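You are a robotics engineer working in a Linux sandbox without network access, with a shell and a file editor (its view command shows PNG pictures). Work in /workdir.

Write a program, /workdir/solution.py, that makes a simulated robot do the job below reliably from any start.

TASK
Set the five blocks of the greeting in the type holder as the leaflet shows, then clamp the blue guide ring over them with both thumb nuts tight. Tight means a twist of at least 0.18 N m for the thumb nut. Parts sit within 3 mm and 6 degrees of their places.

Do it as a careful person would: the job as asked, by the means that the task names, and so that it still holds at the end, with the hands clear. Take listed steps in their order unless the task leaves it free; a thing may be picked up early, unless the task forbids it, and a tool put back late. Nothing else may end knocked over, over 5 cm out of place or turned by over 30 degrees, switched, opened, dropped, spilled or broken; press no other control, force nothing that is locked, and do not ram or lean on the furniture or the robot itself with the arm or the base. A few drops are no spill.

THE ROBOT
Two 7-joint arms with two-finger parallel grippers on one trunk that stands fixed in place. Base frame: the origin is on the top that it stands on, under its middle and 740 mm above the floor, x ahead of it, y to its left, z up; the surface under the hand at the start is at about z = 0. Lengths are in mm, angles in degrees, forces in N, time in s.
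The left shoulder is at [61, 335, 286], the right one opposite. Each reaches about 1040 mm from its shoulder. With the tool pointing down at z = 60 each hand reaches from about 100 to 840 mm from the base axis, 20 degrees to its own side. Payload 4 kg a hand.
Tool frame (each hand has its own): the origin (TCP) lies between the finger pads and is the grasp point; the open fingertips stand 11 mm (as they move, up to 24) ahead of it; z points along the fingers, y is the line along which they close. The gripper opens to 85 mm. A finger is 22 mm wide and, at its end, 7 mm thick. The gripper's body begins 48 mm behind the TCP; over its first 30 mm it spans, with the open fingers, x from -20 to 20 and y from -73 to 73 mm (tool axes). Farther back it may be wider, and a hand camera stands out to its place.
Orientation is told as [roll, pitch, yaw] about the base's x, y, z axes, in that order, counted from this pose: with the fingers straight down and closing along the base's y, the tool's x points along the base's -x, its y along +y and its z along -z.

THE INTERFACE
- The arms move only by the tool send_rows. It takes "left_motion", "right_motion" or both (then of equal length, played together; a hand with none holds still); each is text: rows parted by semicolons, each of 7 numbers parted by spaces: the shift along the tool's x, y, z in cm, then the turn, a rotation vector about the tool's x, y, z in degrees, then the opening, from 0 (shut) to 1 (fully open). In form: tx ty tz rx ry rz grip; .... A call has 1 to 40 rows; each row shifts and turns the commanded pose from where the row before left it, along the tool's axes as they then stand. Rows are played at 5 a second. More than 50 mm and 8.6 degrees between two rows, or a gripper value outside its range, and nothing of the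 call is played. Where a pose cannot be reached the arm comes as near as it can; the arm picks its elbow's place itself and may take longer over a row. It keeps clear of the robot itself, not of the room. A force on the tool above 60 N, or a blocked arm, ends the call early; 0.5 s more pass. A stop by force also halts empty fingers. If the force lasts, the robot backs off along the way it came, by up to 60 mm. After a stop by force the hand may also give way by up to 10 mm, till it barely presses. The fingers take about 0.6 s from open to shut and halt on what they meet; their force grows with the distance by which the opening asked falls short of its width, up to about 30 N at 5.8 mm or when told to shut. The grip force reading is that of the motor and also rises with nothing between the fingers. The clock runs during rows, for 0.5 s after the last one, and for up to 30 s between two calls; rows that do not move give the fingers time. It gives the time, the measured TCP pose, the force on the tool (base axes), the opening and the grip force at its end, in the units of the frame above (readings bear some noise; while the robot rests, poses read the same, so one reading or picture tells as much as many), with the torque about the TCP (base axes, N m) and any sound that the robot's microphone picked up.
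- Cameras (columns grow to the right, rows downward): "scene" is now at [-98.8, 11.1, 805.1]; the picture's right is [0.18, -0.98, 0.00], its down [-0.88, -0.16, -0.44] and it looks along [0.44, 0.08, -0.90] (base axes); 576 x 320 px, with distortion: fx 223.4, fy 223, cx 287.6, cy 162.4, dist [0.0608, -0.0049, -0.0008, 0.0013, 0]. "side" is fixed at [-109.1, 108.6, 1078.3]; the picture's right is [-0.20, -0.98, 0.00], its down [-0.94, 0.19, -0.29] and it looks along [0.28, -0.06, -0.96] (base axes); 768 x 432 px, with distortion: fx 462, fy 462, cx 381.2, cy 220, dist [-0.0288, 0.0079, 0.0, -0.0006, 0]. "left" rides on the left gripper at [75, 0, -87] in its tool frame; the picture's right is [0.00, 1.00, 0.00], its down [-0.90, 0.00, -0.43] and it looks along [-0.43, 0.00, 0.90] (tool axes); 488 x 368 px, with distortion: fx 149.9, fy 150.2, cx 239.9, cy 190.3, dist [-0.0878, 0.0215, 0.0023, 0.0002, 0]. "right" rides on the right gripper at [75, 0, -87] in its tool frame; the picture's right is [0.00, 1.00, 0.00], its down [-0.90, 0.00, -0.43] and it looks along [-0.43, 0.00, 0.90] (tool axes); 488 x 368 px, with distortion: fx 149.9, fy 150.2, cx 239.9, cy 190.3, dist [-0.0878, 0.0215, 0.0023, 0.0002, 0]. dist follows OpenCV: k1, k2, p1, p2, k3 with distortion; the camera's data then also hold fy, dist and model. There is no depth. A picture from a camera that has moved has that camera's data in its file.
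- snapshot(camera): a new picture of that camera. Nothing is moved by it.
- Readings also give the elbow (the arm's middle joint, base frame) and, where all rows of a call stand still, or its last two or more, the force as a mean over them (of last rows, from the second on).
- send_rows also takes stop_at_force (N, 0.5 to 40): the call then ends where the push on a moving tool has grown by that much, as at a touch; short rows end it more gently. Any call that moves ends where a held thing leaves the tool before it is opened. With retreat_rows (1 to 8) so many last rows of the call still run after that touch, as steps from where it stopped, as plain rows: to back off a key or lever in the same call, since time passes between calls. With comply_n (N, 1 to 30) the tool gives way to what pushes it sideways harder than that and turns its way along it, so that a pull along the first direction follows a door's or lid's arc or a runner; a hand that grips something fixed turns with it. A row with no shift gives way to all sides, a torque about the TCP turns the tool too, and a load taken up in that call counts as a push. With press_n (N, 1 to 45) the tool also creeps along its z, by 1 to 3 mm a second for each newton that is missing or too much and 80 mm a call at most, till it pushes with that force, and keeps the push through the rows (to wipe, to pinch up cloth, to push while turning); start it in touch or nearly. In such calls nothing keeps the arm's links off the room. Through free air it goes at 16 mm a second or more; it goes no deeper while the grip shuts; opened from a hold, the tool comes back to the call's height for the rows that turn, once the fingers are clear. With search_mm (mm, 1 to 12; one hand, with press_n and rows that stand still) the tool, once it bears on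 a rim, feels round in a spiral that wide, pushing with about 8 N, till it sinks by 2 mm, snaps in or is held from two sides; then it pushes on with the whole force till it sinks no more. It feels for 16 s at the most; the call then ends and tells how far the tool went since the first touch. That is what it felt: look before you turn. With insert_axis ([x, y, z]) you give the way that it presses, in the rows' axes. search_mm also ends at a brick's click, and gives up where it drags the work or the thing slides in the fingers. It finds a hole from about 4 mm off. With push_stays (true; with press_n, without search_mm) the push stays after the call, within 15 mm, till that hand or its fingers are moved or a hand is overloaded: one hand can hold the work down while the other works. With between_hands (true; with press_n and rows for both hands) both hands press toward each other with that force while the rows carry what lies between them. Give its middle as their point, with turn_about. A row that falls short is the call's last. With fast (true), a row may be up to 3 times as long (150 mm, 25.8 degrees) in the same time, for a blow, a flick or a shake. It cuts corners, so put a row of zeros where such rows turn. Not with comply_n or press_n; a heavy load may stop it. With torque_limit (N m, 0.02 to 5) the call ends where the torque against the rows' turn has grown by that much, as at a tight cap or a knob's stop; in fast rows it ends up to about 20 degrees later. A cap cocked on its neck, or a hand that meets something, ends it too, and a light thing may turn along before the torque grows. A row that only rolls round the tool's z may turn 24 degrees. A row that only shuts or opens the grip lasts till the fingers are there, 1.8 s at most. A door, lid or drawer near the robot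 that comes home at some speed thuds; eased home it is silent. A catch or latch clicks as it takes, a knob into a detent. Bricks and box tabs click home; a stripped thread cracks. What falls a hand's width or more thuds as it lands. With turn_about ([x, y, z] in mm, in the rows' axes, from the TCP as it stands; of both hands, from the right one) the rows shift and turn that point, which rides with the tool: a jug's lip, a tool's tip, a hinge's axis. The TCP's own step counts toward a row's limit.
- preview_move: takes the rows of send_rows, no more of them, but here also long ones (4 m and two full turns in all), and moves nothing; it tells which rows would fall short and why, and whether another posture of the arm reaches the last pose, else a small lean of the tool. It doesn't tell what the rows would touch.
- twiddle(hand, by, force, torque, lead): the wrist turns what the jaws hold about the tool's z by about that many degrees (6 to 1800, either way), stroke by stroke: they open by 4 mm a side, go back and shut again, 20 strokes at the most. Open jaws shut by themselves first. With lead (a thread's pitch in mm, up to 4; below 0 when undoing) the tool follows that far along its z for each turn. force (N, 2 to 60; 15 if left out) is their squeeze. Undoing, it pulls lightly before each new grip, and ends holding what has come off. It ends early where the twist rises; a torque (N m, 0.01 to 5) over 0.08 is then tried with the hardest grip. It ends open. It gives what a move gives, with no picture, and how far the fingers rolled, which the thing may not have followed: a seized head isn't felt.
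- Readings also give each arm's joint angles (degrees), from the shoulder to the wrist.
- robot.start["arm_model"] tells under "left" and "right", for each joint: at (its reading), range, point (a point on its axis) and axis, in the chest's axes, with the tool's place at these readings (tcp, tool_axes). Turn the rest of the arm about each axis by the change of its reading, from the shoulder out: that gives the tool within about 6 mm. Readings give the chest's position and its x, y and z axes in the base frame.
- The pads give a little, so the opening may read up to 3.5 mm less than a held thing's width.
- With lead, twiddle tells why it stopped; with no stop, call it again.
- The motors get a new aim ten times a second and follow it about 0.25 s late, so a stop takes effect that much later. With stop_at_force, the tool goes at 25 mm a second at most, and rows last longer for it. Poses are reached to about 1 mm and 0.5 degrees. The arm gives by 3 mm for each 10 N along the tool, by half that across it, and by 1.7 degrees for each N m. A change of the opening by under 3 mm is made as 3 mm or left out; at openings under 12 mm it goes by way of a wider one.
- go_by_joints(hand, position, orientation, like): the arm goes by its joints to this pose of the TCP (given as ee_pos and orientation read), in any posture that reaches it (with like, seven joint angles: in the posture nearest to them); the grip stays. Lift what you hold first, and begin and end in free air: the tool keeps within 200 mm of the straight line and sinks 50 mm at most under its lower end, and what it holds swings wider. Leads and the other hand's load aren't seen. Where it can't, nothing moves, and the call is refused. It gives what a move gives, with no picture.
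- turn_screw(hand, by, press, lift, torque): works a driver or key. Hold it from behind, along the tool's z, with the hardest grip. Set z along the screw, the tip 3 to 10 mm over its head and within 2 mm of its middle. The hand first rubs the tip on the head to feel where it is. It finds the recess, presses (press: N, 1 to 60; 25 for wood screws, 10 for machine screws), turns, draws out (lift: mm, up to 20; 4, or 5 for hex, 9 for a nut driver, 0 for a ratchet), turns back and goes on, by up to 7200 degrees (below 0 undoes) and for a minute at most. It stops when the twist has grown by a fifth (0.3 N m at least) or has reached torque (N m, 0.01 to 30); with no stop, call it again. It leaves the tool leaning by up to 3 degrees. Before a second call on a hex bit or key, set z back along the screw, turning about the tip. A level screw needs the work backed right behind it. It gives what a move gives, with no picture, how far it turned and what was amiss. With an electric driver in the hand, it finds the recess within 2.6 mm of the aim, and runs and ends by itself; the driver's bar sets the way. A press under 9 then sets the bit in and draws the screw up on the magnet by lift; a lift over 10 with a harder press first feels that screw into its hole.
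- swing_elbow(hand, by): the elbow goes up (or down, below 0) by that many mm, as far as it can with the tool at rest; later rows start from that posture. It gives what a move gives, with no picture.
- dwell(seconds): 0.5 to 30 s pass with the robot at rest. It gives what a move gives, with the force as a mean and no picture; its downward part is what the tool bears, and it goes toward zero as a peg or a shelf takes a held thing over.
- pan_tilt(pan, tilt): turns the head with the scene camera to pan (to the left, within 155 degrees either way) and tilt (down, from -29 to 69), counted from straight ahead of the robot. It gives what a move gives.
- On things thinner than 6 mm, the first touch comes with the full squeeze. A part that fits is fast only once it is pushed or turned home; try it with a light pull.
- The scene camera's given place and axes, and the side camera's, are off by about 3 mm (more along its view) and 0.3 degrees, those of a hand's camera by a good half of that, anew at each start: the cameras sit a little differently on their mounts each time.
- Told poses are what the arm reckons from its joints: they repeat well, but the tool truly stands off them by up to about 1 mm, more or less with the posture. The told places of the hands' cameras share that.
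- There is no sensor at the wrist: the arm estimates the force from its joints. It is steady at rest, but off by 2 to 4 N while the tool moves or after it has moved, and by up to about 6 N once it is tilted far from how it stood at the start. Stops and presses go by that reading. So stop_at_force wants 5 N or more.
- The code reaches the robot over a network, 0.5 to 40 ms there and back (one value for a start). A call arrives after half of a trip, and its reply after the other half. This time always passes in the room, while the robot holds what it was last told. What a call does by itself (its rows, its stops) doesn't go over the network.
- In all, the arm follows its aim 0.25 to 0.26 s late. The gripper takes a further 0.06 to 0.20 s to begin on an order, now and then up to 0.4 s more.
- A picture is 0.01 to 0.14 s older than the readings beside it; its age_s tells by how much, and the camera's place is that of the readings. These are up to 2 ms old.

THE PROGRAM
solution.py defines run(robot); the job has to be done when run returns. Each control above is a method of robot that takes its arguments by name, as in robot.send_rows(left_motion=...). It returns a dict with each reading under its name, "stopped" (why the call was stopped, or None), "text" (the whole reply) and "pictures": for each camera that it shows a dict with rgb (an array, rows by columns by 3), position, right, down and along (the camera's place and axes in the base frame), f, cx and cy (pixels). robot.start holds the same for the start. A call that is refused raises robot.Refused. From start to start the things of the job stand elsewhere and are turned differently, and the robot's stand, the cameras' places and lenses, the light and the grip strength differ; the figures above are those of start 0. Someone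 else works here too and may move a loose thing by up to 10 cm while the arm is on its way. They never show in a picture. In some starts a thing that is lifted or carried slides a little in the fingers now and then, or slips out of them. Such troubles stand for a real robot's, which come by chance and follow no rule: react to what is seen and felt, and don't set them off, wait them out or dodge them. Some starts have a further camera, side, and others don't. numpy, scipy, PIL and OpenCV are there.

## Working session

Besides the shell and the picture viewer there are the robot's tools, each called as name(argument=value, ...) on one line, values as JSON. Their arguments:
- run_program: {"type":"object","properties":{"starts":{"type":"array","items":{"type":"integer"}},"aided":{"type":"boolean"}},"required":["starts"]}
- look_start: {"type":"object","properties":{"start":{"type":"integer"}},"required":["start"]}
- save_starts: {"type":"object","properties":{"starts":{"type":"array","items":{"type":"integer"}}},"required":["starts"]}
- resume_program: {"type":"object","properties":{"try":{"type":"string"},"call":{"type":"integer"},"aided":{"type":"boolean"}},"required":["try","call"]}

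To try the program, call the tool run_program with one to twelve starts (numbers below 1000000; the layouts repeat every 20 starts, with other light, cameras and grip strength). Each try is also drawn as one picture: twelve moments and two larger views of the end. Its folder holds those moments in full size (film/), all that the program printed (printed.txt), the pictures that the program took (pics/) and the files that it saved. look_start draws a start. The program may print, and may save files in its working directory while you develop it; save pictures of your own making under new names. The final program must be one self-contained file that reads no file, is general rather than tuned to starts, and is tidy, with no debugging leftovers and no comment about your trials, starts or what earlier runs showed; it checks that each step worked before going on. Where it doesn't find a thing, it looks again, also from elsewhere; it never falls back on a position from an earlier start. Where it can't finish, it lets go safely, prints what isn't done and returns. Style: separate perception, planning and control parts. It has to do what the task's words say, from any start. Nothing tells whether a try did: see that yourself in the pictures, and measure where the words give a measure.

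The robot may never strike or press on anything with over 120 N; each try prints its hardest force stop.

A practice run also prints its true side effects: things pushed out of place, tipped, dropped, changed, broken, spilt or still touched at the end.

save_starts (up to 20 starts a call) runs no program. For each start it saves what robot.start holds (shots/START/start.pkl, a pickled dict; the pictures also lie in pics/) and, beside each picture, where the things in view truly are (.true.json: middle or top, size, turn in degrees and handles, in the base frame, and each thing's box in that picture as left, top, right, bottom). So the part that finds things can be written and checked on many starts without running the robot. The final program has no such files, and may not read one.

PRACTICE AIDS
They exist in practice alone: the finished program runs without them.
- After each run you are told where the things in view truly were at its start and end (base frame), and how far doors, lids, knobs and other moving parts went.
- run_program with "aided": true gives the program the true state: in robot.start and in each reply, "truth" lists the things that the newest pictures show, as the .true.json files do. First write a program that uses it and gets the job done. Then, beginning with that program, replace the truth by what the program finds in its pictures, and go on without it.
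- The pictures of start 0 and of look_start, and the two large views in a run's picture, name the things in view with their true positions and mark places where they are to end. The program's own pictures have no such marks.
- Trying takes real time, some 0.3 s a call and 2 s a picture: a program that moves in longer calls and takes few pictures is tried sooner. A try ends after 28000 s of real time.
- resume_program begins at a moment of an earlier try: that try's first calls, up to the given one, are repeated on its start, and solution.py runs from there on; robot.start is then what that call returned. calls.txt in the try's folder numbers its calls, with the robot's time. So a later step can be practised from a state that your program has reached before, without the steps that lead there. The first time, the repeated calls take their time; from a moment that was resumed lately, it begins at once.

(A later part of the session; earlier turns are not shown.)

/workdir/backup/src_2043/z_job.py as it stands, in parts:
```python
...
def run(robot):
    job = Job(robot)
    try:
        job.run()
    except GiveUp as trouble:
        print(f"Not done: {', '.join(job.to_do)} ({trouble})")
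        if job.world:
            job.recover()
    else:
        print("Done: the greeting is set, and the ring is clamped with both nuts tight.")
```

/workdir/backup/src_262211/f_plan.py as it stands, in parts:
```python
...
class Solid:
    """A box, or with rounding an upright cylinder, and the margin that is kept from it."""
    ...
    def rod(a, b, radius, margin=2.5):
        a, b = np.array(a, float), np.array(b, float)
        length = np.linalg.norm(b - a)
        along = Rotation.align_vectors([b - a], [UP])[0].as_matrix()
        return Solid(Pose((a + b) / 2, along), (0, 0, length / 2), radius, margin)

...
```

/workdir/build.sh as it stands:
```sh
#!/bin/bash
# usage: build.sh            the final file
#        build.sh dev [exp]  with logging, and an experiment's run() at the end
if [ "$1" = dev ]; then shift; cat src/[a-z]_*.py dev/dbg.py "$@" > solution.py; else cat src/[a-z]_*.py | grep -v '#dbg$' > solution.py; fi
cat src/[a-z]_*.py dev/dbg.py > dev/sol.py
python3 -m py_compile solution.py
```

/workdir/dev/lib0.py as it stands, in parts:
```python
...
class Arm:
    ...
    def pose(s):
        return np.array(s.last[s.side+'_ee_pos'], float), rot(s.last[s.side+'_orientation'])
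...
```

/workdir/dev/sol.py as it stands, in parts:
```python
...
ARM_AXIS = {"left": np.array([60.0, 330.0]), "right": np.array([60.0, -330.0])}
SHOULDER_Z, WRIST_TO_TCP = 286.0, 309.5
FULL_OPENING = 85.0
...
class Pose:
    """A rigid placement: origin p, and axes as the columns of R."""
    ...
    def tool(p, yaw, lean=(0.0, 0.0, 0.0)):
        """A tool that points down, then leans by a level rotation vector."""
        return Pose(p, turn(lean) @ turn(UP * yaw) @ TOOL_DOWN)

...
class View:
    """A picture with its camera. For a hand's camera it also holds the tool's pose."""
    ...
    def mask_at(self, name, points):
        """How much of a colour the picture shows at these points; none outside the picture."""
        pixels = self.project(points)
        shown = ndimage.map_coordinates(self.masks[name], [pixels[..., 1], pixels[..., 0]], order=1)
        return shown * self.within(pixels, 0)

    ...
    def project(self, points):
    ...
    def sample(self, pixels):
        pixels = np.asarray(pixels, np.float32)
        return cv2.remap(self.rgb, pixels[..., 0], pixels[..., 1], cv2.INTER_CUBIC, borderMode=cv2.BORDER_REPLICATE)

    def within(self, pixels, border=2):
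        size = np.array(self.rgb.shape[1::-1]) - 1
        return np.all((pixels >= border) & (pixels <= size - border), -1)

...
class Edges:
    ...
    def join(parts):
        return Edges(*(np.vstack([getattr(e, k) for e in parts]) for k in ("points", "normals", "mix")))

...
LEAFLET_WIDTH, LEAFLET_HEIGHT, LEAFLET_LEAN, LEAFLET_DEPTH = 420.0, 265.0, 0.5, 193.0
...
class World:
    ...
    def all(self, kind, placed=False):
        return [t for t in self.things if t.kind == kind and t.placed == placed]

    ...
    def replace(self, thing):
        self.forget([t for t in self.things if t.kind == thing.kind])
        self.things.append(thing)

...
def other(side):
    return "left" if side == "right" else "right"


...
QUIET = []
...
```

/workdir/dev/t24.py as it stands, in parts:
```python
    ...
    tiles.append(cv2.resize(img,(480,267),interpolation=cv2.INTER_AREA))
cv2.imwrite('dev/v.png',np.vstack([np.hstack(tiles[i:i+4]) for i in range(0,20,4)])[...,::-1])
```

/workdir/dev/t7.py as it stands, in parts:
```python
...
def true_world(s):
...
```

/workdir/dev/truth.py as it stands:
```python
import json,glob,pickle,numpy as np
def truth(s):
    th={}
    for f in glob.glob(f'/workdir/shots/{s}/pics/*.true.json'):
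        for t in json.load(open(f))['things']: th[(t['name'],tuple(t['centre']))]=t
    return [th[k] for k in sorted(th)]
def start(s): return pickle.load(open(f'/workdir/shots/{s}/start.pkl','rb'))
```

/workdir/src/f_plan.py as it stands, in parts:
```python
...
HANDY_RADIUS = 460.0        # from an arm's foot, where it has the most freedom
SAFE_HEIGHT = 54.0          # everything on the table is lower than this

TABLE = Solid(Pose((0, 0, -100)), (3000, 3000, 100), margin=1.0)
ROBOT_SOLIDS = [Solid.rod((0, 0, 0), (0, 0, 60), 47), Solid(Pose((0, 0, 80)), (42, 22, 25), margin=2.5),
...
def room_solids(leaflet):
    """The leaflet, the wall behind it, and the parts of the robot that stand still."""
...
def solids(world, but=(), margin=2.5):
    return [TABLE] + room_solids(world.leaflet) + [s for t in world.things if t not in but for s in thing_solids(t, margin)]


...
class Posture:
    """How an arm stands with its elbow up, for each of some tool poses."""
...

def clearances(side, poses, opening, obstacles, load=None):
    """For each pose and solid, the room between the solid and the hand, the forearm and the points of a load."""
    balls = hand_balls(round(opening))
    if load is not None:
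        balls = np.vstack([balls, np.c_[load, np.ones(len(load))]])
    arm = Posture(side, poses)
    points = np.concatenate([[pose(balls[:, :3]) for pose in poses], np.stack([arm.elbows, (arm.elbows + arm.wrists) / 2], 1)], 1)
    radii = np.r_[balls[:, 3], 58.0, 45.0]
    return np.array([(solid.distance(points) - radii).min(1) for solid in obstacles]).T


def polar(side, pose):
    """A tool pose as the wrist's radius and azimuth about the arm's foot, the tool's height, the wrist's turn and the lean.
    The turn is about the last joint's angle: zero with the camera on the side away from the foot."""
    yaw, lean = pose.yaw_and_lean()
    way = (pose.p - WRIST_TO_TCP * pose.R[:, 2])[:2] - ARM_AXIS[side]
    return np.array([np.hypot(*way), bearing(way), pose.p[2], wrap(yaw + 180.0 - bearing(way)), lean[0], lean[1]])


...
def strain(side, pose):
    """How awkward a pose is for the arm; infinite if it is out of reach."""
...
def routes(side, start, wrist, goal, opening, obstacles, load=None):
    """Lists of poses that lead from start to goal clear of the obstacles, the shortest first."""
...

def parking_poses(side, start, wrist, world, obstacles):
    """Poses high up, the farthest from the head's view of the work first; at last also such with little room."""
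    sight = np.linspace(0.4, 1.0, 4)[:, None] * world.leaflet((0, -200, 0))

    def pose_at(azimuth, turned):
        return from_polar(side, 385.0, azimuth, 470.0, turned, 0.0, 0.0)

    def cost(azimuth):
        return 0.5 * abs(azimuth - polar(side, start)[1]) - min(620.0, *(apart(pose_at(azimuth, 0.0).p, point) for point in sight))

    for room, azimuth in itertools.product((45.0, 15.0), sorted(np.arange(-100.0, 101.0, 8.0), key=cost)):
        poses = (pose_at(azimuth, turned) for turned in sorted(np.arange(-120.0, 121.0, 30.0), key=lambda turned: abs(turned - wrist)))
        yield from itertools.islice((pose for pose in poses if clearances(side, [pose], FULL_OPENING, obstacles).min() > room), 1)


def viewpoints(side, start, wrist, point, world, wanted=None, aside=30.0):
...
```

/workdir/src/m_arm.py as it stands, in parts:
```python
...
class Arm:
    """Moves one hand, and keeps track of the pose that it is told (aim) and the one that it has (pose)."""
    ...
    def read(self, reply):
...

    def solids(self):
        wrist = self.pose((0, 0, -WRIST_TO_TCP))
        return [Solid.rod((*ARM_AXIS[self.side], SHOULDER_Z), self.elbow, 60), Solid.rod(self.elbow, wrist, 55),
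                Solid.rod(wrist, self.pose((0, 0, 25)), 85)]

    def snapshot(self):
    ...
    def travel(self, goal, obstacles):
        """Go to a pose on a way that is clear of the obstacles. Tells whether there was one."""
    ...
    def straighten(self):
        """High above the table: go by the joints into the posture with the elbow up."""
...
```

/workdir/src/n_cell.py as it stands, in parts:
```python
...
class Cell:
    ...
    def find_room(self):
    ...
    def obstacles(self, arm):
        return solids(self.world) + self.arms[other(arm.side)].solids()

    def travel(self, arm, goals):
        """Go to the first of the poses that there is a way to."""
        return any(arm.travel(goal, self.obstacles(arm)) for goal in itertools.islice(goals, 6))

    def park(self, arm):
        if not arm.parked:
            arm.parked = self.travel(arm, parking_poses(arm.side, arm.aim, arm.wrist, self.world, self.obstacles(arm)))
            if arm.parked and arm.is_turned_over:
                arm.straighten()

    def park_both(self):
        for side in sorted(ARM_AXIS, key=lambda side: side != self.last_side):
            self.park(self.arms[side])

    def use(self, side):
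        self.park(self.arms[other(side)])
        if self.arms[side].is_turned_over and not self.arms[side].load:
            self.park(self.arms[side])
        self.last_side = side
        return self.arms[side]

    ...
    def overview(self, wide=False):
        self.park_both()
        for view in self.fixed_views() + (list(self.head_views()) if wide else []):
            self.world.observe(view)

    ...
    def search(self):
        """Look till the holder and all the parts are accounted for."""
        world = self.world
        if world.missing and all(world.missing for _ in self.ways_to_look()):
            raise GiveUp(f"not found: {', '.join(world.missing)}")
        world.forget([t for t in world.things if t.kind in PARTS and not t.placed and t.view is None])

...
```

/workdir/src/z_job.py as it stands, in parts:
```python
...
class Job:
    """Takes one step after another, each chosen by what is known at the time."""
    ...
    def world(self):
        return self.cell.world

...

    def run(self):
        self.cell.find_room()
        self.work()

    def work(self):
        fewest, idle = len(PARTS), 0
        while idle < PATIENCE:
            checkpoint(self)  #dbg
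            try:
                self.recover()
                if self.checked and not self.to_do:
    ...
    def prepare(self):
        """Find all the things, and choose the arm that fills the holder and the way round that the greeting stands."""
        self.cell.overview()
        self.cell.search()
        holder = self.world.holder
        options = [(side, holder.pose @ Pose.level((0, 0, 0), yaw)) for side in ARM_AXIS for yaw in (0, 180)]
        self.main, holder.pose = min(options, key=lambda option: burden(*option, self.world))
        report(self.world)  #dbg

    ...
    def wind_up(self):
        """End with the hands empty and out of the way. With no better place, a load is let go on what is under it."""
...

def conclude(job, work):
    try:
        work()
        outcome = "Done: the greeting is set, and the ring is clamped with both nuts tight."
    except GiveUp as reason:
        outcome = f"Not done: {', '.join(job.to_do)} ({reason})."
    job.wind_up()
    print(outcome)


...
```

```bash
cd /workdir && cat src/d_scene.py src/d_stray.py
```

```text
# ======================================================================================
# Perception: finding things on the table
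# ======================================================================================

LEAFLET_WIDTH, LEAFLET_HEIGHT, LEAFLET_LEAN, LEAFLET_DEPTH = 420.0, 265.0, 0.5, 193.0
MAP_LOW, MAP_HIGH = np.array([-120.0, -800.0]), np.array([950.0, 850.0])


def table_map(step):
    """Points of a grid over the table, by x and y."""
    xs, ys = (np.arange(low, high, step) for low, high in zip(MAP_LOW, MAP_HIGH))
    return np.stack([*np.meshgrid(xs, ys, indexing="ij"), np.zeros((len(xs), len(ys)))], -1)


def box_kernel(boxes, yaw, step):
    """A filter over the table map that takes the mean over turned boxes (x from, x to, y from, y to)."""
    reach = int(max(np.hypot(max(-b[0], b[1]), max(-b[2], b[3])) for b in boxes) / step) + 1
    grid = np.stack([*np.meshgrid(*[np.arange(-reach, reach + 1) * step] * 2, indexing="ij")], -1)
    x, y = np.moveaxis(grid @ turn(UP * yaw)[:2, :2], -1, 0)
    inside = sum((x >= b[0]) & (x <= b[1]) & (y >= b[2]) & (y <= b[3]) for b in boxes)
    return (inside / inside.sum()).astype(np.float32)


def best_places(score_at, yaws, grid, count):
    """The highest peaks of a score over the table map and a list of turns."""
    scores = np.array([score_at(yaw) for yaw in yaws])
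    best, which = scores.max(0), scores.argmax(0)
    peaks = np.argwhere(best == ndimage.maximum_filter(best, 7))
    peaks = sorted(map(tuple, peaks), key=lambda at: -best[at])[:count]
    return [(Pose.level(grid[at], yaws[which[at]]), float(best[at])) for at in peaks]


def leaflet_points(xs, heights):
    """Points on the leaflet's face. Its origin is the middle of its foot, and its y points to the wall."""
    return np.array([(x, z * LEAFLET_LEAN, z) for x in xs for z in heights])


def leaflet_score(views, pose):
    """High where the table is seen all round the leaflet's face but never through it, and the face is printed paper."""
    half = LEAFLET_WIDTH / 2
    along = np.linspace(6 - half, half - 6, 22)
    face = np.vstack([leaflet_points(along, (7, 14, 60, 110, 160, 240)), leaflet_points(along[[0, -1]], range(20, 160, 12))])
    foot = np.array([(x, -y, 0) for x in along for y in (5, 12)])
    beside = leaflet_points((-half - 6, -half - 16, half + 6, half + 16), (5, 20, 35, 50, 65, 80))

    def table_at(points):
        return np.max([view.mask_at("table", pose(points)) for view in views], 0).mean()

    def printed(view):
        paper, ink = (view.mask_at(name, pose(face)).mean() for name in ("paper", "print"))
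        return min(paper / 0.3, ink / 0.1, 1.0)

    return table_at(foot) + 0.5 * table_at(beside) - 3 * table_at(face) + 0.7 * max(map(printed, views))


def find_leaflet(views):
    """The leaflet's pose, or None."""
    step, half = 8.0, LEAFLET_WIDTH / 2
    grid = table_map(step)
    table = np.max([view.mask_at("table", grid) for view in views], 0)
    ahead = (grid[..., 0] > 200) & (np.linalg.norm(grid, axis=-1) < 850)

    def score_at(yaw):
        front, back, ends = (cv2.filter2D(table, -1, box_kernel(boxes, yaw, step)) for boxes in (
            [(-half, half, -24, 0)], [(-half, half, 0, 50)], [(-half - 40, -half, 0, 30), (half, half + 40, 0, 30)]))
        return (front + 0.4 * ends - 2 * back) * ahead * (grid @ heading(yaw + 90) > 0)

    found = []
    for pose, _ in best_places(score_at, np.arange(-170.0, -8.0, 3.0), grid, 8):
        score = leaflet_score(views, pose)
        for size in (16, 8, 8, 4, 4, 2, 2):
            for move in (*np.eye(3), *-np.eye(3)):
                tried = pose @ Pose.level((2 * size * move[0], size * move[1], 0), size * move[2] / 4)
                new = leaflet_score(views, tried)
                if new > score:
                    pose, score = tried, new
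        found.append((score, pose))
    score, pose = max(found, key=lambda f: f[0])
    return pose if score > 1.45 else None


def guess_holder(view):
    """Rough poses of dark plates of the holder's size with table round them, the likeliest first."""
    step, (a, b) = 6.0, np.array(PLATE) / 2
    grid = table_map(step) + UP * PLATE_TOP * 0.7
    table, grey = view.mask_at("table", grid), view.mask_at("dark", grid)

    def score_at(yaw):
        inside = cv2.filter2D(grey - table, -1, box_kernel([(-a, a, -b, b)], yaw, step))
        rim = [(-a, a, b, b + 18), (-a, a, -b - 18, -b), (a, a + 18, -b, b), (-a - 18, -a, -b, b)]
        return inside + cv2.filter2D(table - grey, -1, box_kernel(rim, yaw, step))

    return [(pose.shifted(-UP * pose.p[2]), score) for pose, score in best_places(score_at, np.arange(0.0, 180.0, 6.0), grid, 2) if score > 1.0]


@dataclass
class Island:
    """A patch of one colour in a picture."""
    pixels: np.ndarray
    places: np.ndarray      # of its pixels, on a level plane
    area: float             # mm^2
    shore: float            # share of the pixels round it that show the table
    whole: bool             # neither cut by the picture's border nor by the gripper

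    @property
    def centre(self):
        return self.places.mean(0)

    @property
    def radius(self):
        return float(np.linalg.norm(self.places - self.centre, axis=1).max())


def islands(view, colour, z, known=()):
    """The patches of a colour, apart from what lies within the hulls of the known point sets."""
    labels, _ = ndimage.label(view.masks[colour] * (1 - (view.shadow(known) | view.blind)), np.ones((3, 3)))
    found = []
    for number, (rows, columns) in enumerate(ndimage.find_objects(labels), 1):
        window = tuple(slice(max(s.start - 5, 0), s.stop + 5) for s in (rows, columns))
        own = labels[window] == number
        if not 3 <= own.sum() <= 20000:
            continue
        corner = np.array([window[1].start, window[0].start])
        pixels = np.argwhere(own)[:, ::-1] + corner
        if view.rays(pixels)[:, 2].max() > -0.35:
            continue
        places = view.on_level(pixels, z)
        steps = view.on_level(pixels.mean(0) + np.array([[0, 0], [1, 0], [0, 1]]), z)
        area = len(pixels) * abs(np.cross(steps[1] - steps[0], steps[2] - steps[0])[2])
        distance = ndimage.distance_transform_edt(~ndimage.binary_fill_holes(own))
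        shore = view.masks["table"][window][(distance > 2) & (distance <= 4)]
        found.append(Island(pixels, places, area, float(shore.mean()) if shore.size else 0.0, bool(view.sees(places, 0.0).all())))
    return found


def guess_ring(view, z):
    """Rough poses of blue patches of the ring's size."""
    poses = []
    for island in islands(view, "blue", z):
        if island.area > 2200 and 55 < island.radius < 110 and island.shore > 0.2:
            spread = island.places[:, :2] - island.centre[:2]
            poses.append(Pose.level(island.centre, bearing(np.linalg.svd(spread, full_matrices=False)[2][0])))
    return poses


def small_things(view, known=()):
    """Patches of wood or brass that are of a block's or a nut's size and stand on the table."""
    return [island for island in islands(view, "warm", 12.0, known)
            if 70 < island.area < 4500 and island.radius < 70 and island.shore > 0.3]


# ======================================================================================
# Perception: a thing that has fallen and may lie anyhow, from pictures taken all round it
# ======================================================================================

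STRAY_RANGE = 90.0          # how far from the point that the pictures aim at it is looked for
QUARTER_TURNS = [(0, 0, 0), (180, 0, 0), (90, 0, 0), (0, 90, 0)]


def box_skin(half, step):
    rows = []
    for axis, sign in FACES:
        points = list(itertools.product(*([sign * h] if i == axis else spaced(h, step) for i, h in enumerate(half))))
        normal = np.eye(3)[axis] * sign * 4 * np.prod(half) / half[axis] / len(points)
        rows += [np.r_[point, normal] for point in points]
    return np.array(rows)


def turned_skin(profile, step):
    """The profile is a list of (radius, height) that has the outside on its left."""
    rows = []
    for a, b in itertools.pairwise(np.array(profile)):
        shares = spaced(0.5, step / np.linalg.norm(b - a)) + 0.5
        for radius, z in a + np.outer(shares, b - a):
            angles = spaced(180.0, np.degrees(step / radius))
            out, up = (b - a)[::-1] * [-1, 1] * 2 * np.pi * radius / len(shares) / len(angles)
            rows += [np.r_[radius * heading(angle) + z * UP, out * heading(angle) + up * UP] for angle in angles]
    return np.array(rows)


@lru_cache(maxsize=None)
def skin(kind):
    """Points spread over a thing, and their outward normals, each as long as the area that it stands for."""
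    if kind == "ring":
        tab = box_skin(np.array([TAB_END - RING_OUTER, TAB_WIDTH, RING_THICK]) / 2, 5.0)
        rows = [tab + [s * (TAB_END + RING_OUTER) / 2, 0, -RING_THICK / 2, 0, 0, 0] for s in (1, -1)]
        profile = [(RING_INNER, -RING_THICK), (RING_INNER, 0), (RING_OUTER, 0), (RING_OUTER, -RING_THICK), (RING_INNER, -RING_THICK)]
        rows = np.vstack(rows + [turned_skin(profile, 5.0)])
    elif kind == "nut":
        top, shoulder = NUT_HEIGHT / 2, NUT_HEIGHT / 2 - NUT_HEAD
        rows = turned_skin([(NUT_BORE, top), (NUT_RADIUS, top), (NUT_RADIUS, shoulder), (NUT_NECK, shoulder), (NUT_NECK, -top), (NUT_BORE, -top)], 2.6)
    else:
        rows = box_skin(half_size(kind), 2.5 + BLOCK_LENGTH[kind] / 60)
    return rows[:, :3], rows[:, 3:]


def colour_of(kind):
    return "blue" if kind == "ring" else "warm"


def thing_hulls(thing, growth=1.0):
    """Point sets whose hulls cover a wooden, brass or blue thing."""
    if thing.kind == "rest":
        return [thing.pose(centre + CORNER_SIGNS * (half + 25 * (growth - 1))) for centre, half in REST_BARS]
    return [thing.pose(points * growth) for points in hulls(thing.kind)]


class Relief:
    """The height of the known things round a point. They are made a little slimmer, so that a stray may lean on them."""

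    def __init__(self, centre, things):
        self.step, line, levels = 1.5, spaced(2 * STRAY_RANGE, 1.5), np.arange(1.0, 70.0)
        self.corner = centre[:2] + line[0]
        grid = np.stack(np.meshgrid(line, line, indexing="ij"), -1) + centre[:2]
        self.heights = np.zeros(grid.shape[:2])
        for solid in (solid for thing in things for solid in thing_solids(thing)):
            near = np.linalg.norm(grid - solid.pose.p[:2], axis=-1) < np.linalg.norm(solid.half) + solid.rounding
            columns = np.pad(grid[near], ((0, 0), (0, 1)))[:, None] + np.outer(levels, UP)
            self.heights[near] = np.maximum(self.heights[near], ((solid.distance(columns) < -0.9) * (levels + 1)).max(1))

    def gap(self, points):
        """How high points are above it."""
        cells = np.clip(np.round((points[..., :2] - self.corner) / self.step).astype(int), 0, len(self.heights) - 1)
        return points[..., 2] - self.heights[cells[..., 0], cells[..., 1]]


class Witness:
    """What one picture says of a stray: 1 where its colour shows and no known thing explains that, -1 where it doesn't show."""

    def __init__(self, view, kind, things, relief, on_table):
        self.view, colour = view, colour_of(kind)
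        rays = view.rays(np.moveaxis(np.indices(view.blind.shape)[::-1], 0, -1))
        slopes = rays / np.minimum(rays[..., 2:], -1e-3)
        floor = np.zeros(view.blind.shape)
        for z in np.arange(1.0, 48.0, 2.0):
            floor[relief.gap(view.camera.p + slopes * (z - view.camera.p[2])) < 0] = z
        alike = [points for t in things if t.kind != "holder" and colour_of(t.kind) == colour for points in thing_hulls(t, 1.06)]
        on_wood = np.where(view.masks["brass"], 0.6, -0.3) if kind == "nut" else 0.0
        before_table = on_table(view.camera.p - slopes * view.camera.p[2], 0.0)
        says = np.where(view.masks[colour], np.where(view.shadow(alike), on_wood, before_table), -1.0)
        says *= view.sees(view.camera.p + slopes * (15.0 - view.camera.p[2]))
        self.maps = np.dstack([cv2.GaussianBlur(says, (0, 0), 1.0), floor, inkiness(view.rgb)]).astype(np.float32)

    def at(self, points):
        """For rows of points: what it says of them, whether no known thing hides them, and their inkiness."""
        pixels = self.view.project(points).astype(np.float32)
        says, floor, ink = np.moveaxis(cv2.remap(self.maps, pixels, None, cv2.INTER_LINEAR), -1, 0)
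        open_to_it = points[..., 2] > floor - 2.0
        return says * open_to_it, open_to_it, ink


class StraySearch:
    """Finds the pose in which a thing covers most of its unexplained colour and least of any other, while it rests on something."""

    def __init__(self, views, kind, centre, things, on_table):
        self.kind, self.centre = kind, centre
        self.relief = Relief(centre, things)
        self.witnesses = [Witness(view, kind, things, self.relief, on_table) for view in views]
        self.points, self.normals = skin(kind)
        self.section = np.linalg.norm(self.normals, axis=1).sum() / 4
        self.random = np.random.default_rng(0)

    def placed(self, p, R):
        return p[:, None] + self.points @ R.transpose(0, 2, 1)

    def areas(self, p, R):
        """For each pose, witness and point of the skin: the area that it shows, times what the witness says."""
        points, areas = self.placed(p, R), []
        for witness in self.witnesses:
            sight = np.einsum("ni,nij->nj", witness.view.camera.p - p, R)
            facing = np.maximum(sight / np.linalg.norm(sight, axis=1, keepdims=True) @ self.normals.T, 0)
            areas.append(facing * witness.at(points)[0] / len(self.witnesses))
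        return np.stack(areas, 1)

    def rate(self, p, R):
        gap = self.relief.gap(self.placed(p, R)).min(1)
        return self.areas(p, R).sum((1, 2)) / self.section - 0.05 * np.maximum(np.abs(gap - 0.5) - 1.0, 0)

    def rested(self, p, R):
        return p - np.outer(self.relief.gap(self.placed(p, R)).min(1), UP)

    def seeds(self):
        """Points that show the unexplained colour from all sides."""
        points = self.centre * [1, 1, 0] + self.random.uniform((-STRAY_RANGE, -STRAY_RANGE, 0), (STRAY_RANGE, STRAY_RANGE, 55), (300, 300, 3))
        says = np.array([witness.at(points)[0] for witness in self.witnesses])
        return points[(says.mean(0) > 0.3) & (says.min(0) > -0.4) & (self.relief.gap(points) > 0)]

    def climb(self, seeds, R, may_tilt):
        """Let many poses improve by ever smaller random steps, and keep ever fewer of them. Gives the best score and pose."""
        inner = self.random.choice(self.points, len(R)) * (1.0 if self.kind == "ring" else self.random.random((len(R), 1)))
        p = self.rested(self.random.choice(seeds, len(R)) - np.einsum("nij,nj->ni", R, inner), R)
        scores = self.rate(p, R)
        ways = np.r_[1, 1, 1, np.array([may_tilt, may_tilt, 1]) * 70 / np.linalg.norm(self.points, axis=1).max()]
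        for size, count in ((6, 120), (4, 60), (3, 30), (2, 16), (1.4, 10), (0.9, 6), (0.5, 3)):
            keep = np.argsort(-scores)[:count]
            p, R, scores = p[keep], R[keep], scores[keep]
            for _ in range(5):
                parents = np.tile(np.arange(count), max(5, 120 // count))
                steps = self.random.normal(size=(len(parents), 6)) * ways * size * (self.random.random((len(parents), 6)) < 0.6)
                new_R = np.vstack([R, Rotation.from_rotvec(steps[:, 3:], degrees=True).as_matrix() @ R[parents]])
                new_p = np.vstack([p, p[parents] + steps[:, :3]])
                new_scores = np.r_[scores, self.rate(new_p[count:], new_R[count:])]
                best = new_scores.reshape(-1, count).argmax(0) * count + np.arange(count)
                p, R, scores = new_p[best], new_R[best], new_scores[best]
        best = scores.argmax()
        return scores[best], Pose(p[best], R[best])

    def run(self, count=2500):
        """The area that the stray explains and its pose, or None. A pose flat on a face is preferred."""
        seeds = self.seeds()
        if len(seeds) < 12:
            return None
        yaws = Rotation.from_rotvec(np.outer(self.random.uniform(0, 360, count), UP), degrees=True)
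        faces = Rotation.from_rotvec(self.random.choice(QUARTER_TURNS[:1] if self.kind == "ring" else QUARTER_TURNS, count), degrees=True)
        tilts = Rotation.from_rotvec(self.random.normal(size=(count, 3)) * (14 if self.kind == "ring" else 40), degrees=True)
        flat_score, flat = self.climb(seeds, (yaws * faces).as_matrix(), False)
        score, pose = self.climb(seeds, (tilts * yaws * faces).as_matrix(), True)
        note("stray", self.kind, len(seeds), "flat %.3f" % flat_score, ps(flat), "free %.3f" % score, ps(pose))  #dbg
        if flat_score > score - 0.025:
            score, pose = flat_score, Pose(self.rested(flat.p[None], flat.R[None])[0], flat.R)
        areas = self.areas(pose.p[None], pose.R[None])
        note("stray purity %.2f" % (areas.sum() / np.abs(areas).sum()))  #dbg
        if score < 0.15 or areas.sum() < 0.72 * np.abs(areas).sum():
            return None
        return score * self.section, self.print_up(pose) if self.kind in BLOCK_LENGTH else pose

    def print_up(self, pose):
        """Of the poses in which a block takes up the same room, the one that has the print where ink shows, or else out of sight."""
        half = half_size(self.kind)
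        middle = np.array([[(x, y, half[2]) for x in spaced(4.0, 1.0) for y in spaced(3.0, 1.0)]])

        def ink_shown(option):
            total = 0.0
            for witness in self.witnesses:
                sight = witness.view.camera.p - option(UP * half[2])
                says, open_to_it, ink = witness.at(option(middle))
                weight = max(option.R[:, 2] @ sight / np.linalg.norm(sight) - 0.2, 0.0)
                total += weight * np.mean(open_to_it * (says > -0.2) * (np.minimum(ink, 0.2) - 0.045))
            note("ink", ps(option), round(total, 3))  #dbg
            return total

        turns = [(0, 0, 0), (0, 180, 0)] + ([(0, 90, 0), (0, -90, 0)] if half[0] == half[2] else [])
        return max((pose @ Pose(R=turn(vector)) for vector in turns), key=ink_shown)
```

```bash
cd /workdir && sed -n 1,30p dev/t7.py; ls shots/0 shots/0/pics; cat /tmp/t20.txt | wc -l;  grep NONE /tmp/t20.txt
```

```text
from sol import *
from truth import truth, start
import time,sys
def true_world(s):
    T=truth(s); g=lambda n:[Pose.level(t['centre'],t['yaw']) for t in T if n in t['name']]
    w=World(g('leaflet')[0]@Pose([0,-96.5,-133]))
    S=start(s)
    for c,p in S['pictures'].items():
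        w.table |= ndimage.binary_opening(View(p).mask_at("table", table_map(20.0)) > 0.9, np.ones((3, 3)))
    w.table = ndimage.binary_closing(w.table, np.ones((5,5)))
    def add(k,p,z): p.p[2]=z; w.things.append(Thing(k,p))
    add('holder',g('holder')[0],0); add('ring',g('guide')[0],18); add('rest',g('rest')[0],0)
    for k in SLOTS: add(k,g({'a':'shortest'}.get(k,k))[0],11.5)
    for p in g('nut'): add('nut',Pose(p.p),7.5)
    return w
if __name__=='__main__':
  for s in map(int,sys.argv[1:]) if sys.argv[1:] else range(20):
    w=true_world(s); t=time.time()
    opts=sorted((burden(side,w.holder.pose@Pose.level((0,0,0),k),w),side,k) for side in ARM_AXIS for k in (0,180))
    _,main,k=opts[0]; w.holder.pose=w.holder.pose@Pose.level((0,0,0),k)
    out='%2d %s %s t%.1f'%(s,main,[(round(b,1),sd[0]) for b,sd,_ in opts],time.time()-t)
    if not is_workable(main,w.holder.pose,w):
        t=time.time(); m=holder_slide(main,main,w) or holder_slide(other(main),main,w)
        if m: out+=' SLIDE %s %s t%.1f'%(m.side[0],w.holder.pose.step_to(m.target)[[0,1,5]].round(),time.time()-t); w.holder.pose=m.target
        else: out+=' NO SLIDE'; print(out); continue
    for kind in (*SLOTS,'ring','nut','nut'):
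        th=w.one(kind); t=time.time(); out+=' | '+kind
        for i in range(3):
            m=next_move(main,th,w)
            if m is None: out+=' NONE'; break
shots/0:
pics
start.pkl

shots/0/pics:
000_left.json
000_left.png
000_left.true.json
000_right.json
000_right.png
000_right.true.json
000_scene.json
000_scene.png
000_scene.true.json
000_side.json
000_side.png
000_side.true.json
22
```

```bash
cd /workdir && cat > dev/t26.py <<'E'
from t7 import *
import glob
from dbg import *
tiles=[]
for run in sorted(glob.glob('runs/0[12][1789]_start*')):
    s=int(run.split('start')[1])
    if int(run.split('/')[1][:3])<17: continue
    L=true_world(s%20).leaflet
    xs=np.linspace(-210,210,630); zs=np.linspace(265,0,444)
    P=L(np.array([[(x,z*LEAFLET_LEAN,z) for x in xs] for z in zs]))
    best=None
    cands=[View(p) for p in start(s%20)['pictures'].values()]
    for v in cands:
        pix=v.project(P[::40,::40]); ok=v.within(pix).mean()
        a=cv2.contourArea(cv2.convexHull(np.clip(pix,0,[v.rgb.shape[1],v.rgb.shape[0]]).reshape(-1,2).astype(np.float32)))*ok*v.mask_at('paper',P[::40,::40]).mean()
        if best is None or a>best[0]: best=(a,v)
    im=np.clip(best[1].sample(best[1].project(P))*1.2,0,255).astype(np.uint8).copy()
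    cv2.putText(im,str(s),(5,25),0,0.9,(255,0,0),2); tiles.append(im)
print(len(tiles))
tiles=tiles[:12]
while len(tiles)%3: tiles.append(tiles[0]*0)
cv2.imwrite('dev/v.png',np.vstack([np.hstack(tiles[i:i+3]) for i in range(0,len(tiles),3)])[...,::-1])
E
sed -i '/from dbg import/d' dev/t26.py; python3 dev/t26.py; wc -l /tmp/t20.txt
```

```text
14
30 /tmp/t20.txt
```

View /workdir/dev/v.png

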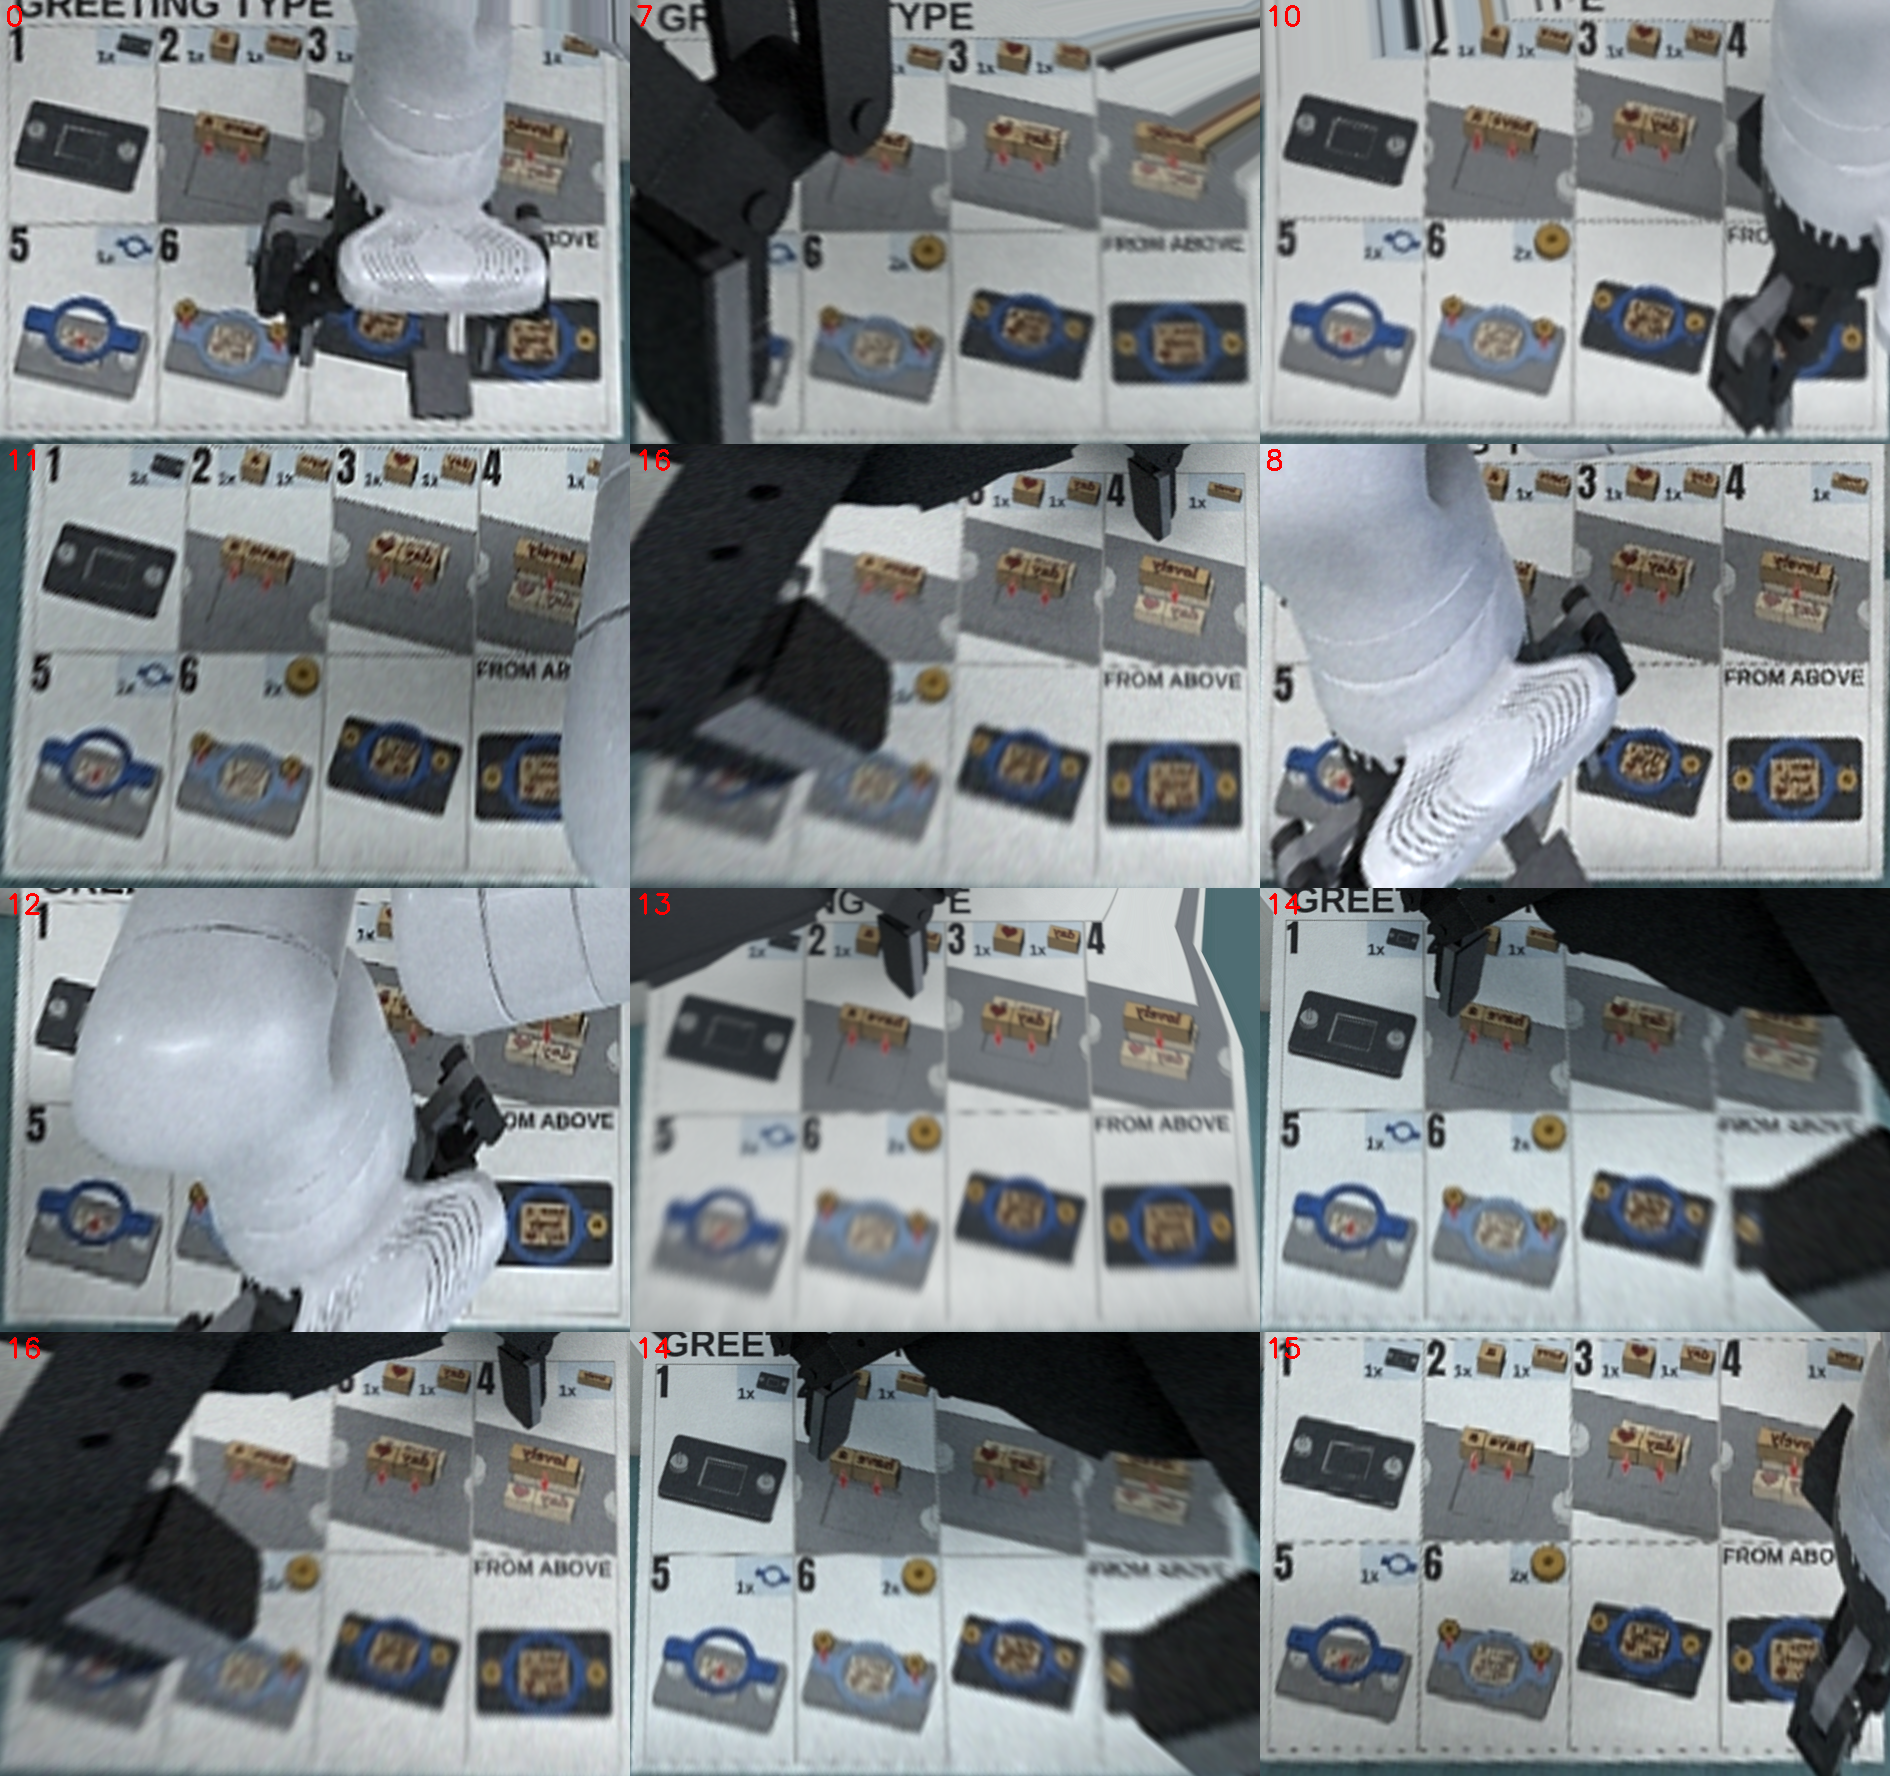

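```bash
cd /workdir && cat dev/t22.py; cat dev/mkresume.py; wc -l /tmp/t20.txt; grep NONE /tmp/t20.txt
```

```text
from t7 import *
QUIET.append(1)
class R:
    Refused=Exception
    def __init__(s,st): s.start=st
for s in range(20):
    w=true_world(s); S=start(s); arms={k:Arm(R(S),k) for k in ARM_AXIS}
    out='%2d '%s
    for side in ARM_AXIS:
        a=arms[side]; obst=solids(w)+arms[other(side)].solids()
        ps_=list(parking_poses(side,a.aim,a.wrist,w,obst))
        ok=next((i for i,p in enumerate(ps_[:40]) if next(routes(side,a.aim,a.wrist,p,85,obst),None)),None)
        out+=' | %s %s cl %.0f n %3d first ok %s %s'%(side,a.pose.p.round(),clearances(side,[a.pose],85,room_solids(w.leaflet)).min(),len(ps_),ok,ps_[ok].p.round() if ok is not None else '')
    print(out,flush=True)
# mkresume.py RUN CALL [exp.py] : builds solution.py that goes on from a checkpoint
import sys,glob,base64,subprocess,zlib
d=sorted(glob.glob('runs/%s*'%sys.argv[1]))[0]; n=int(sys.argv[2])
data=base64.b64encode(zlib.compress(open(f'{d}/cp{n:03d}.pkl','rb').read())).decode()
extra=open(sys.argv[3]).read() if len(sys.argv)>3 else 'def go_on(job):\n    conclude(job, job.work)\n'
open('dev/_resume.py','w').write(f'''
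import base64, zlib
{extra}
def run(robot):
    LOG['calls'] = {n}
    robot = Counted(robot)
    job = unflat(pickle.loads(zlib.decompress(base64.b64decode("{data}"))), robot)
    for arm in job.cell.arms.values(): arm.read(robot.start)
    go_on(job)
''')
subprocess.run(['./build.sh','dev','dev/_resume.py'],check=True)
print('resume', d.split('/')[-1], n)
36 /tmp/t20.txt
```

```bash
cd /workdir && python3 - <<'E'
import re
def sub(path, old, new):
    s=open(path).read(); assert s.count(old)==1, (path, old, s.count(old)); open(path,'w').write(s.replace(old,new))

sub('src/f_plan.py', '''def clearances(side, poses, opening, obstacles, load=None):''', '''def arm_solids(side, tool, elbow):
    wrist = tool((0, 0, -WRIST_TO_TCP))
    return [Solid.rod((*ARM_AXIS[side], SHOULDER_Z), elbow, 60), Solid.rod(elbow, wrist, 55), Solid.rod(wrist, tool((0, 0, 25)), 85)]


def clearances(side, poses, opening, obstacles, load=None):''')
sub('src/m_arm.py', '''    def solids(self):
        wrist = self.pose((0, 0, -WRIST_TO_TCP))
        return [Solid.rod((*ARM_AXIS[self.side], SHOULDER_Z), self.elbow, 60), Solid.rod(self.elbow, wrist, 55),
                Solid.rod(wrist, self.pose((0, 0, 25)), 85)]
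''', '''    def solids(self):
        return arm_solids(self.side, self.pose, self.elbow)
''')
sub('src/n_cell.py', '''    def travel(self, arm, goals):
        """Go to the first of the poses that there is a way to."""
        return any(arm.travel(goal, self.obstacles(arm)) for goal in itertools.islice(goals, 6))

    def park(self, arm):
        if not arm.parked:
            arm.parked = self.travel(arm, parking_poses(arm.side, arm.aim, arm.wrist, self.world, self.obstacles(arm)))
            if arm.parked and arm.is_turned_over:
                arm.straighten()
''', '''    def travel(self, arm, goals):
        """Go to the first of the poses that there is a way to. The other arm moves aside if it hangs over it."""
        idle = self.arms[other(arm.side)]
        for goal in itertools.islice(goals, 6):
            claimed = arm_solids(arm.side, goal, Posture(arm.side, [goal]).elbows[0])
            if clearances(idle.side, [idle.aim], FULL_OPENING, claimed).min() < ARM_GAP:
                self.park(idle, claimed)
            if arm.travel(goal, self.obstacles(arm)):
                return True
        return False

    def park(self, arm, claimed=()):
        """Bring an arm up and out of the way; also out of the room that the other arm has claimed."""
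        if claimed or not arm.parked:
            poses = parking_poses(arm.side, arm.aim, arm.wrist, self.world, self.obstacles(arm), claimed)
            if any(arm.travel(pose, self.obstacles(arm)) for pose in itertools.islice(poses, 6)):
                arm.parked = True
                if arm.is_turned_over:
                    arm.straighten()
''')
sub('src/f_plan.py', '''def parking_poses(side, start, wrist, world, obstacles):
    """Poses high up, the farthest from the head's view of the work first; at last also such with little room."""
''', '''def parking_poses(side, start, wrist, world, obstacles, claimed=()):
    """Poses high up, the farthest from the head's view of the work first; at last also such with little room.
    They keep away from the solids that the other arm has claimed."""
''')
sub('src/f_plan.py', '''    for room, azimuth in itertools.product((45.0, 15.0), sorted(np.arange(-100.0, 101.0, 8.0), key=cost)):
        poses = (pose_at(azimuth, turned) for turned in sorted(np.arange(-120.0, 121.0, 30.0), key=lambda turned: abs(turned - wrist)))
        yield from itertools.islice((pose for pose in poses if clearances(side, [pose], FULL_OPENING, obstacles).min() > room), 1)
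''', '''    for room, azimuth in itertools.product((45.0, 15.0), sorted(np.arange(-100.0, 101.0, 8.0), key=cost)):
        poses = (pose_at(azimuth, turned) for turned in sorted(np.arange(-120.0, 121.0, 30.0), key=lambda turned: abs(turned - wrist)))
        needed = [room] * len(obstacles) + [ARM_GAP + 5.0] * len(claimed)
        yield from itertools.islice((pose for pose in poses if np.all(clearances(side, [pose], FULL_OPENING, [*obstacles, *claimed]) > needed)), 1)
''')
sub('src/f_plan.py', '''SAFE_HEIGHT = 54.0          # everything on the table is lower than this
''', '''SAFE_HEIGHT = 54.0          # everything on the table is lower than this
ARM_GAP = 45.0              # between a parked hand and the arm that works
''')
sub('src/z_job.py', '''    def run(self):
        self.cell.find_room()
        self.work()
''', '''    def run(self):
        try:
            self.work()
            outcome = "Done: the greeting is set, and the ring is clamped with both nuts tight."
        except GiveUp as reason:
            outcome = f"Not done: {', '.join(self.to_do)} ({reason})."
        finally:
            self.wind_up()
        print(outcome)
''')
sub('src/z_job.py', '''        self.cell.overview()
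        self.cell.search()
        holder = self.world.holder
''', '''        if self.world is None:
            self.cell.find_room()
        self.cell.overview()
        self.cell.search()
        holder = self.world.holder
''')
s=open('src/z_job.py').read()
i=s.index('def conclude(job, work):')
open('src/z_job.py','w').write(s[:i]+'def run(robot):\n    Job(robot).run()\n')
sub('dev/mkresume.py', "conclude(job, job.work)", "job.run()")
E
./build.sh dev
cat > dev/t27.py <<'E'
from t7 import *
QUIET.append(1)
class R:
    Refused=Exception
    def __init__(s,st): s.start=st
for s in map(int,sys.argv[1:]):
    w=true_world(s); S=start(s)
    for side in ARM_AXIS:
        o=other(side)
        arms={k:Arm(R(S),k) for k in ARM_AXIS}
        a=arms[o]
        park=next(parking_poses(o,a.aim,a.wrist,w,solids(w)))
        n=bad=fixed=0; log=[]
        for t in w.things:
            for yaw in range(0,360,90):
                goal=Pose.tool((*t.pose.p[:2],80),yaw)
                if strain(side,goal)==np.inf or clearances(side,[goal],40,room_solids(w.leaflet)).min()<0: continue
                n+=1
                claimed=arm_solids(side,goal,Posture(side,[goal]).elbows[0])
                def way(p):
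                    ob=solids(w)+arm_solids(o,p,Posture(o,[p]).elbows[0])
                    home=next(parking_poses(side,arms[side].aim,0,w,ob))
                    return next(routes(side,home,polar(side,home)[3],goal,40,ob),None) is not None
                c=clearances(o,[park],85,claimed).min()
                if c<ARM_GAP:
                    p2=next(parking_poses(o,park,polar(o,park)[3],w,solids(w),claimed),None)
                    log.append('%s c%.0f %s->%s %s'%(t.kind,c,way(park),p2 is not None and way(p2),p2.p[:2].round() if p2 else ''))
                elif not way(park): log.append('%s c%.0f NOWAY'%(t.kind,c))
        print(s,side,'idle at',park.p.round(),n,log,flush=True)
E
timeout 550 python3 dev/t27.py 14 11 | cut -c1-1500; wc -l /tmp/t20.txt; grep NONE /tmp/t20.txt
```

```text
14 left idle at [  -7. -709.  470.] 14 []
14 right idle at [204. -27. 470.] 20 ['heart c-65 False->False [337.  63.]', 'heart c-65 False->False [337.  63.]', 'heart c-65 False->False [337.  63.]', 'heart c-65 False->False [337.  63.]']
11 left idle at [253.   3. 470.] 27 ['ring c11 True->True [100.  53.]', 'ring c11 True->True [100.  53.]', 'ring c11 True->True [100.  53.]', 'ring c11 True->True [100.  53.]', 'rest c11 True->True [100.  53.]', 'rest c11 True->True [100.  53.]', 'rest c11 True->True [100.  53.]', 'rest c11 True->True [100.  53.]']
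11 right idle at [ -7. 709. 470.] 15 []
36 /tmp/t20.txt
```

```bash
cd /workdir && tail -3 /tmp/t20.txt | cut -c1-200; ps aux | grep t20 | head -3; sed -i 's/home=next(parking_poses(side,arms\[side\].aim,0,w,ob))/home=from_polar(side,400,polar(side,Pose.tool(w.holder.pose.p,0))[1],90,0,0,0)/' dev/t27.py; timeout 550 python3 dev/t27.py 14 11 | cut -c1-1500; wc -l /tmp/t20.txt
```

```text
 6 lovely z56.0 tilt  90 at holder [-23.  11.]: [l w23 gap6 30>59 left1 e1.8 d168] [l w54 gap6 30>59 left0 e2.3 d0] t0.5
 8 lovely z36.0 tilt  90 at holder [-12.   5.]: [r w54 gap6 0>0 left1 e0.9 d241] [r w54 gap6 45>44 left0 e2.5 d0] t0.5
14 ring   z18.0 tilt   0 at holder [289. -64.]: [r w11 gap5 12>12 left0 e0.8 d147] t0.1
agent     6657  0.0  0.0   4320  2652 ?        S    01:43   0:00 grep t20
14 left idle at [  -7. -709.  470.] 14 []
14 right idle at [204. -27. 470.] 20 ['heart c-65 False->True [337.  63.]', 'heart c-65 False->True [337.  63.]', 'heart c-65 False->True [337.  63.]', 'heart c-65 False->True [337.  63.]']
11 left idle at [253.   3. 470.] 27 ['ring c11 True->True [100.  53.]', 'ring c11 True->True [100.  53.]', 'ring c11 True->True [100.  53.]', 'ring c11 True->True [100.  53.]', 'rest c11 True->True [100.  53.]', 'rest c11 True->True [100.  53.]', 'rest c11 True->True [100.  53.]', 'rest c11 True->True [100.  53.]']
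11 right idle at [ -7. 709. 470.] 15 []
37 /tmp/t20.txt
```

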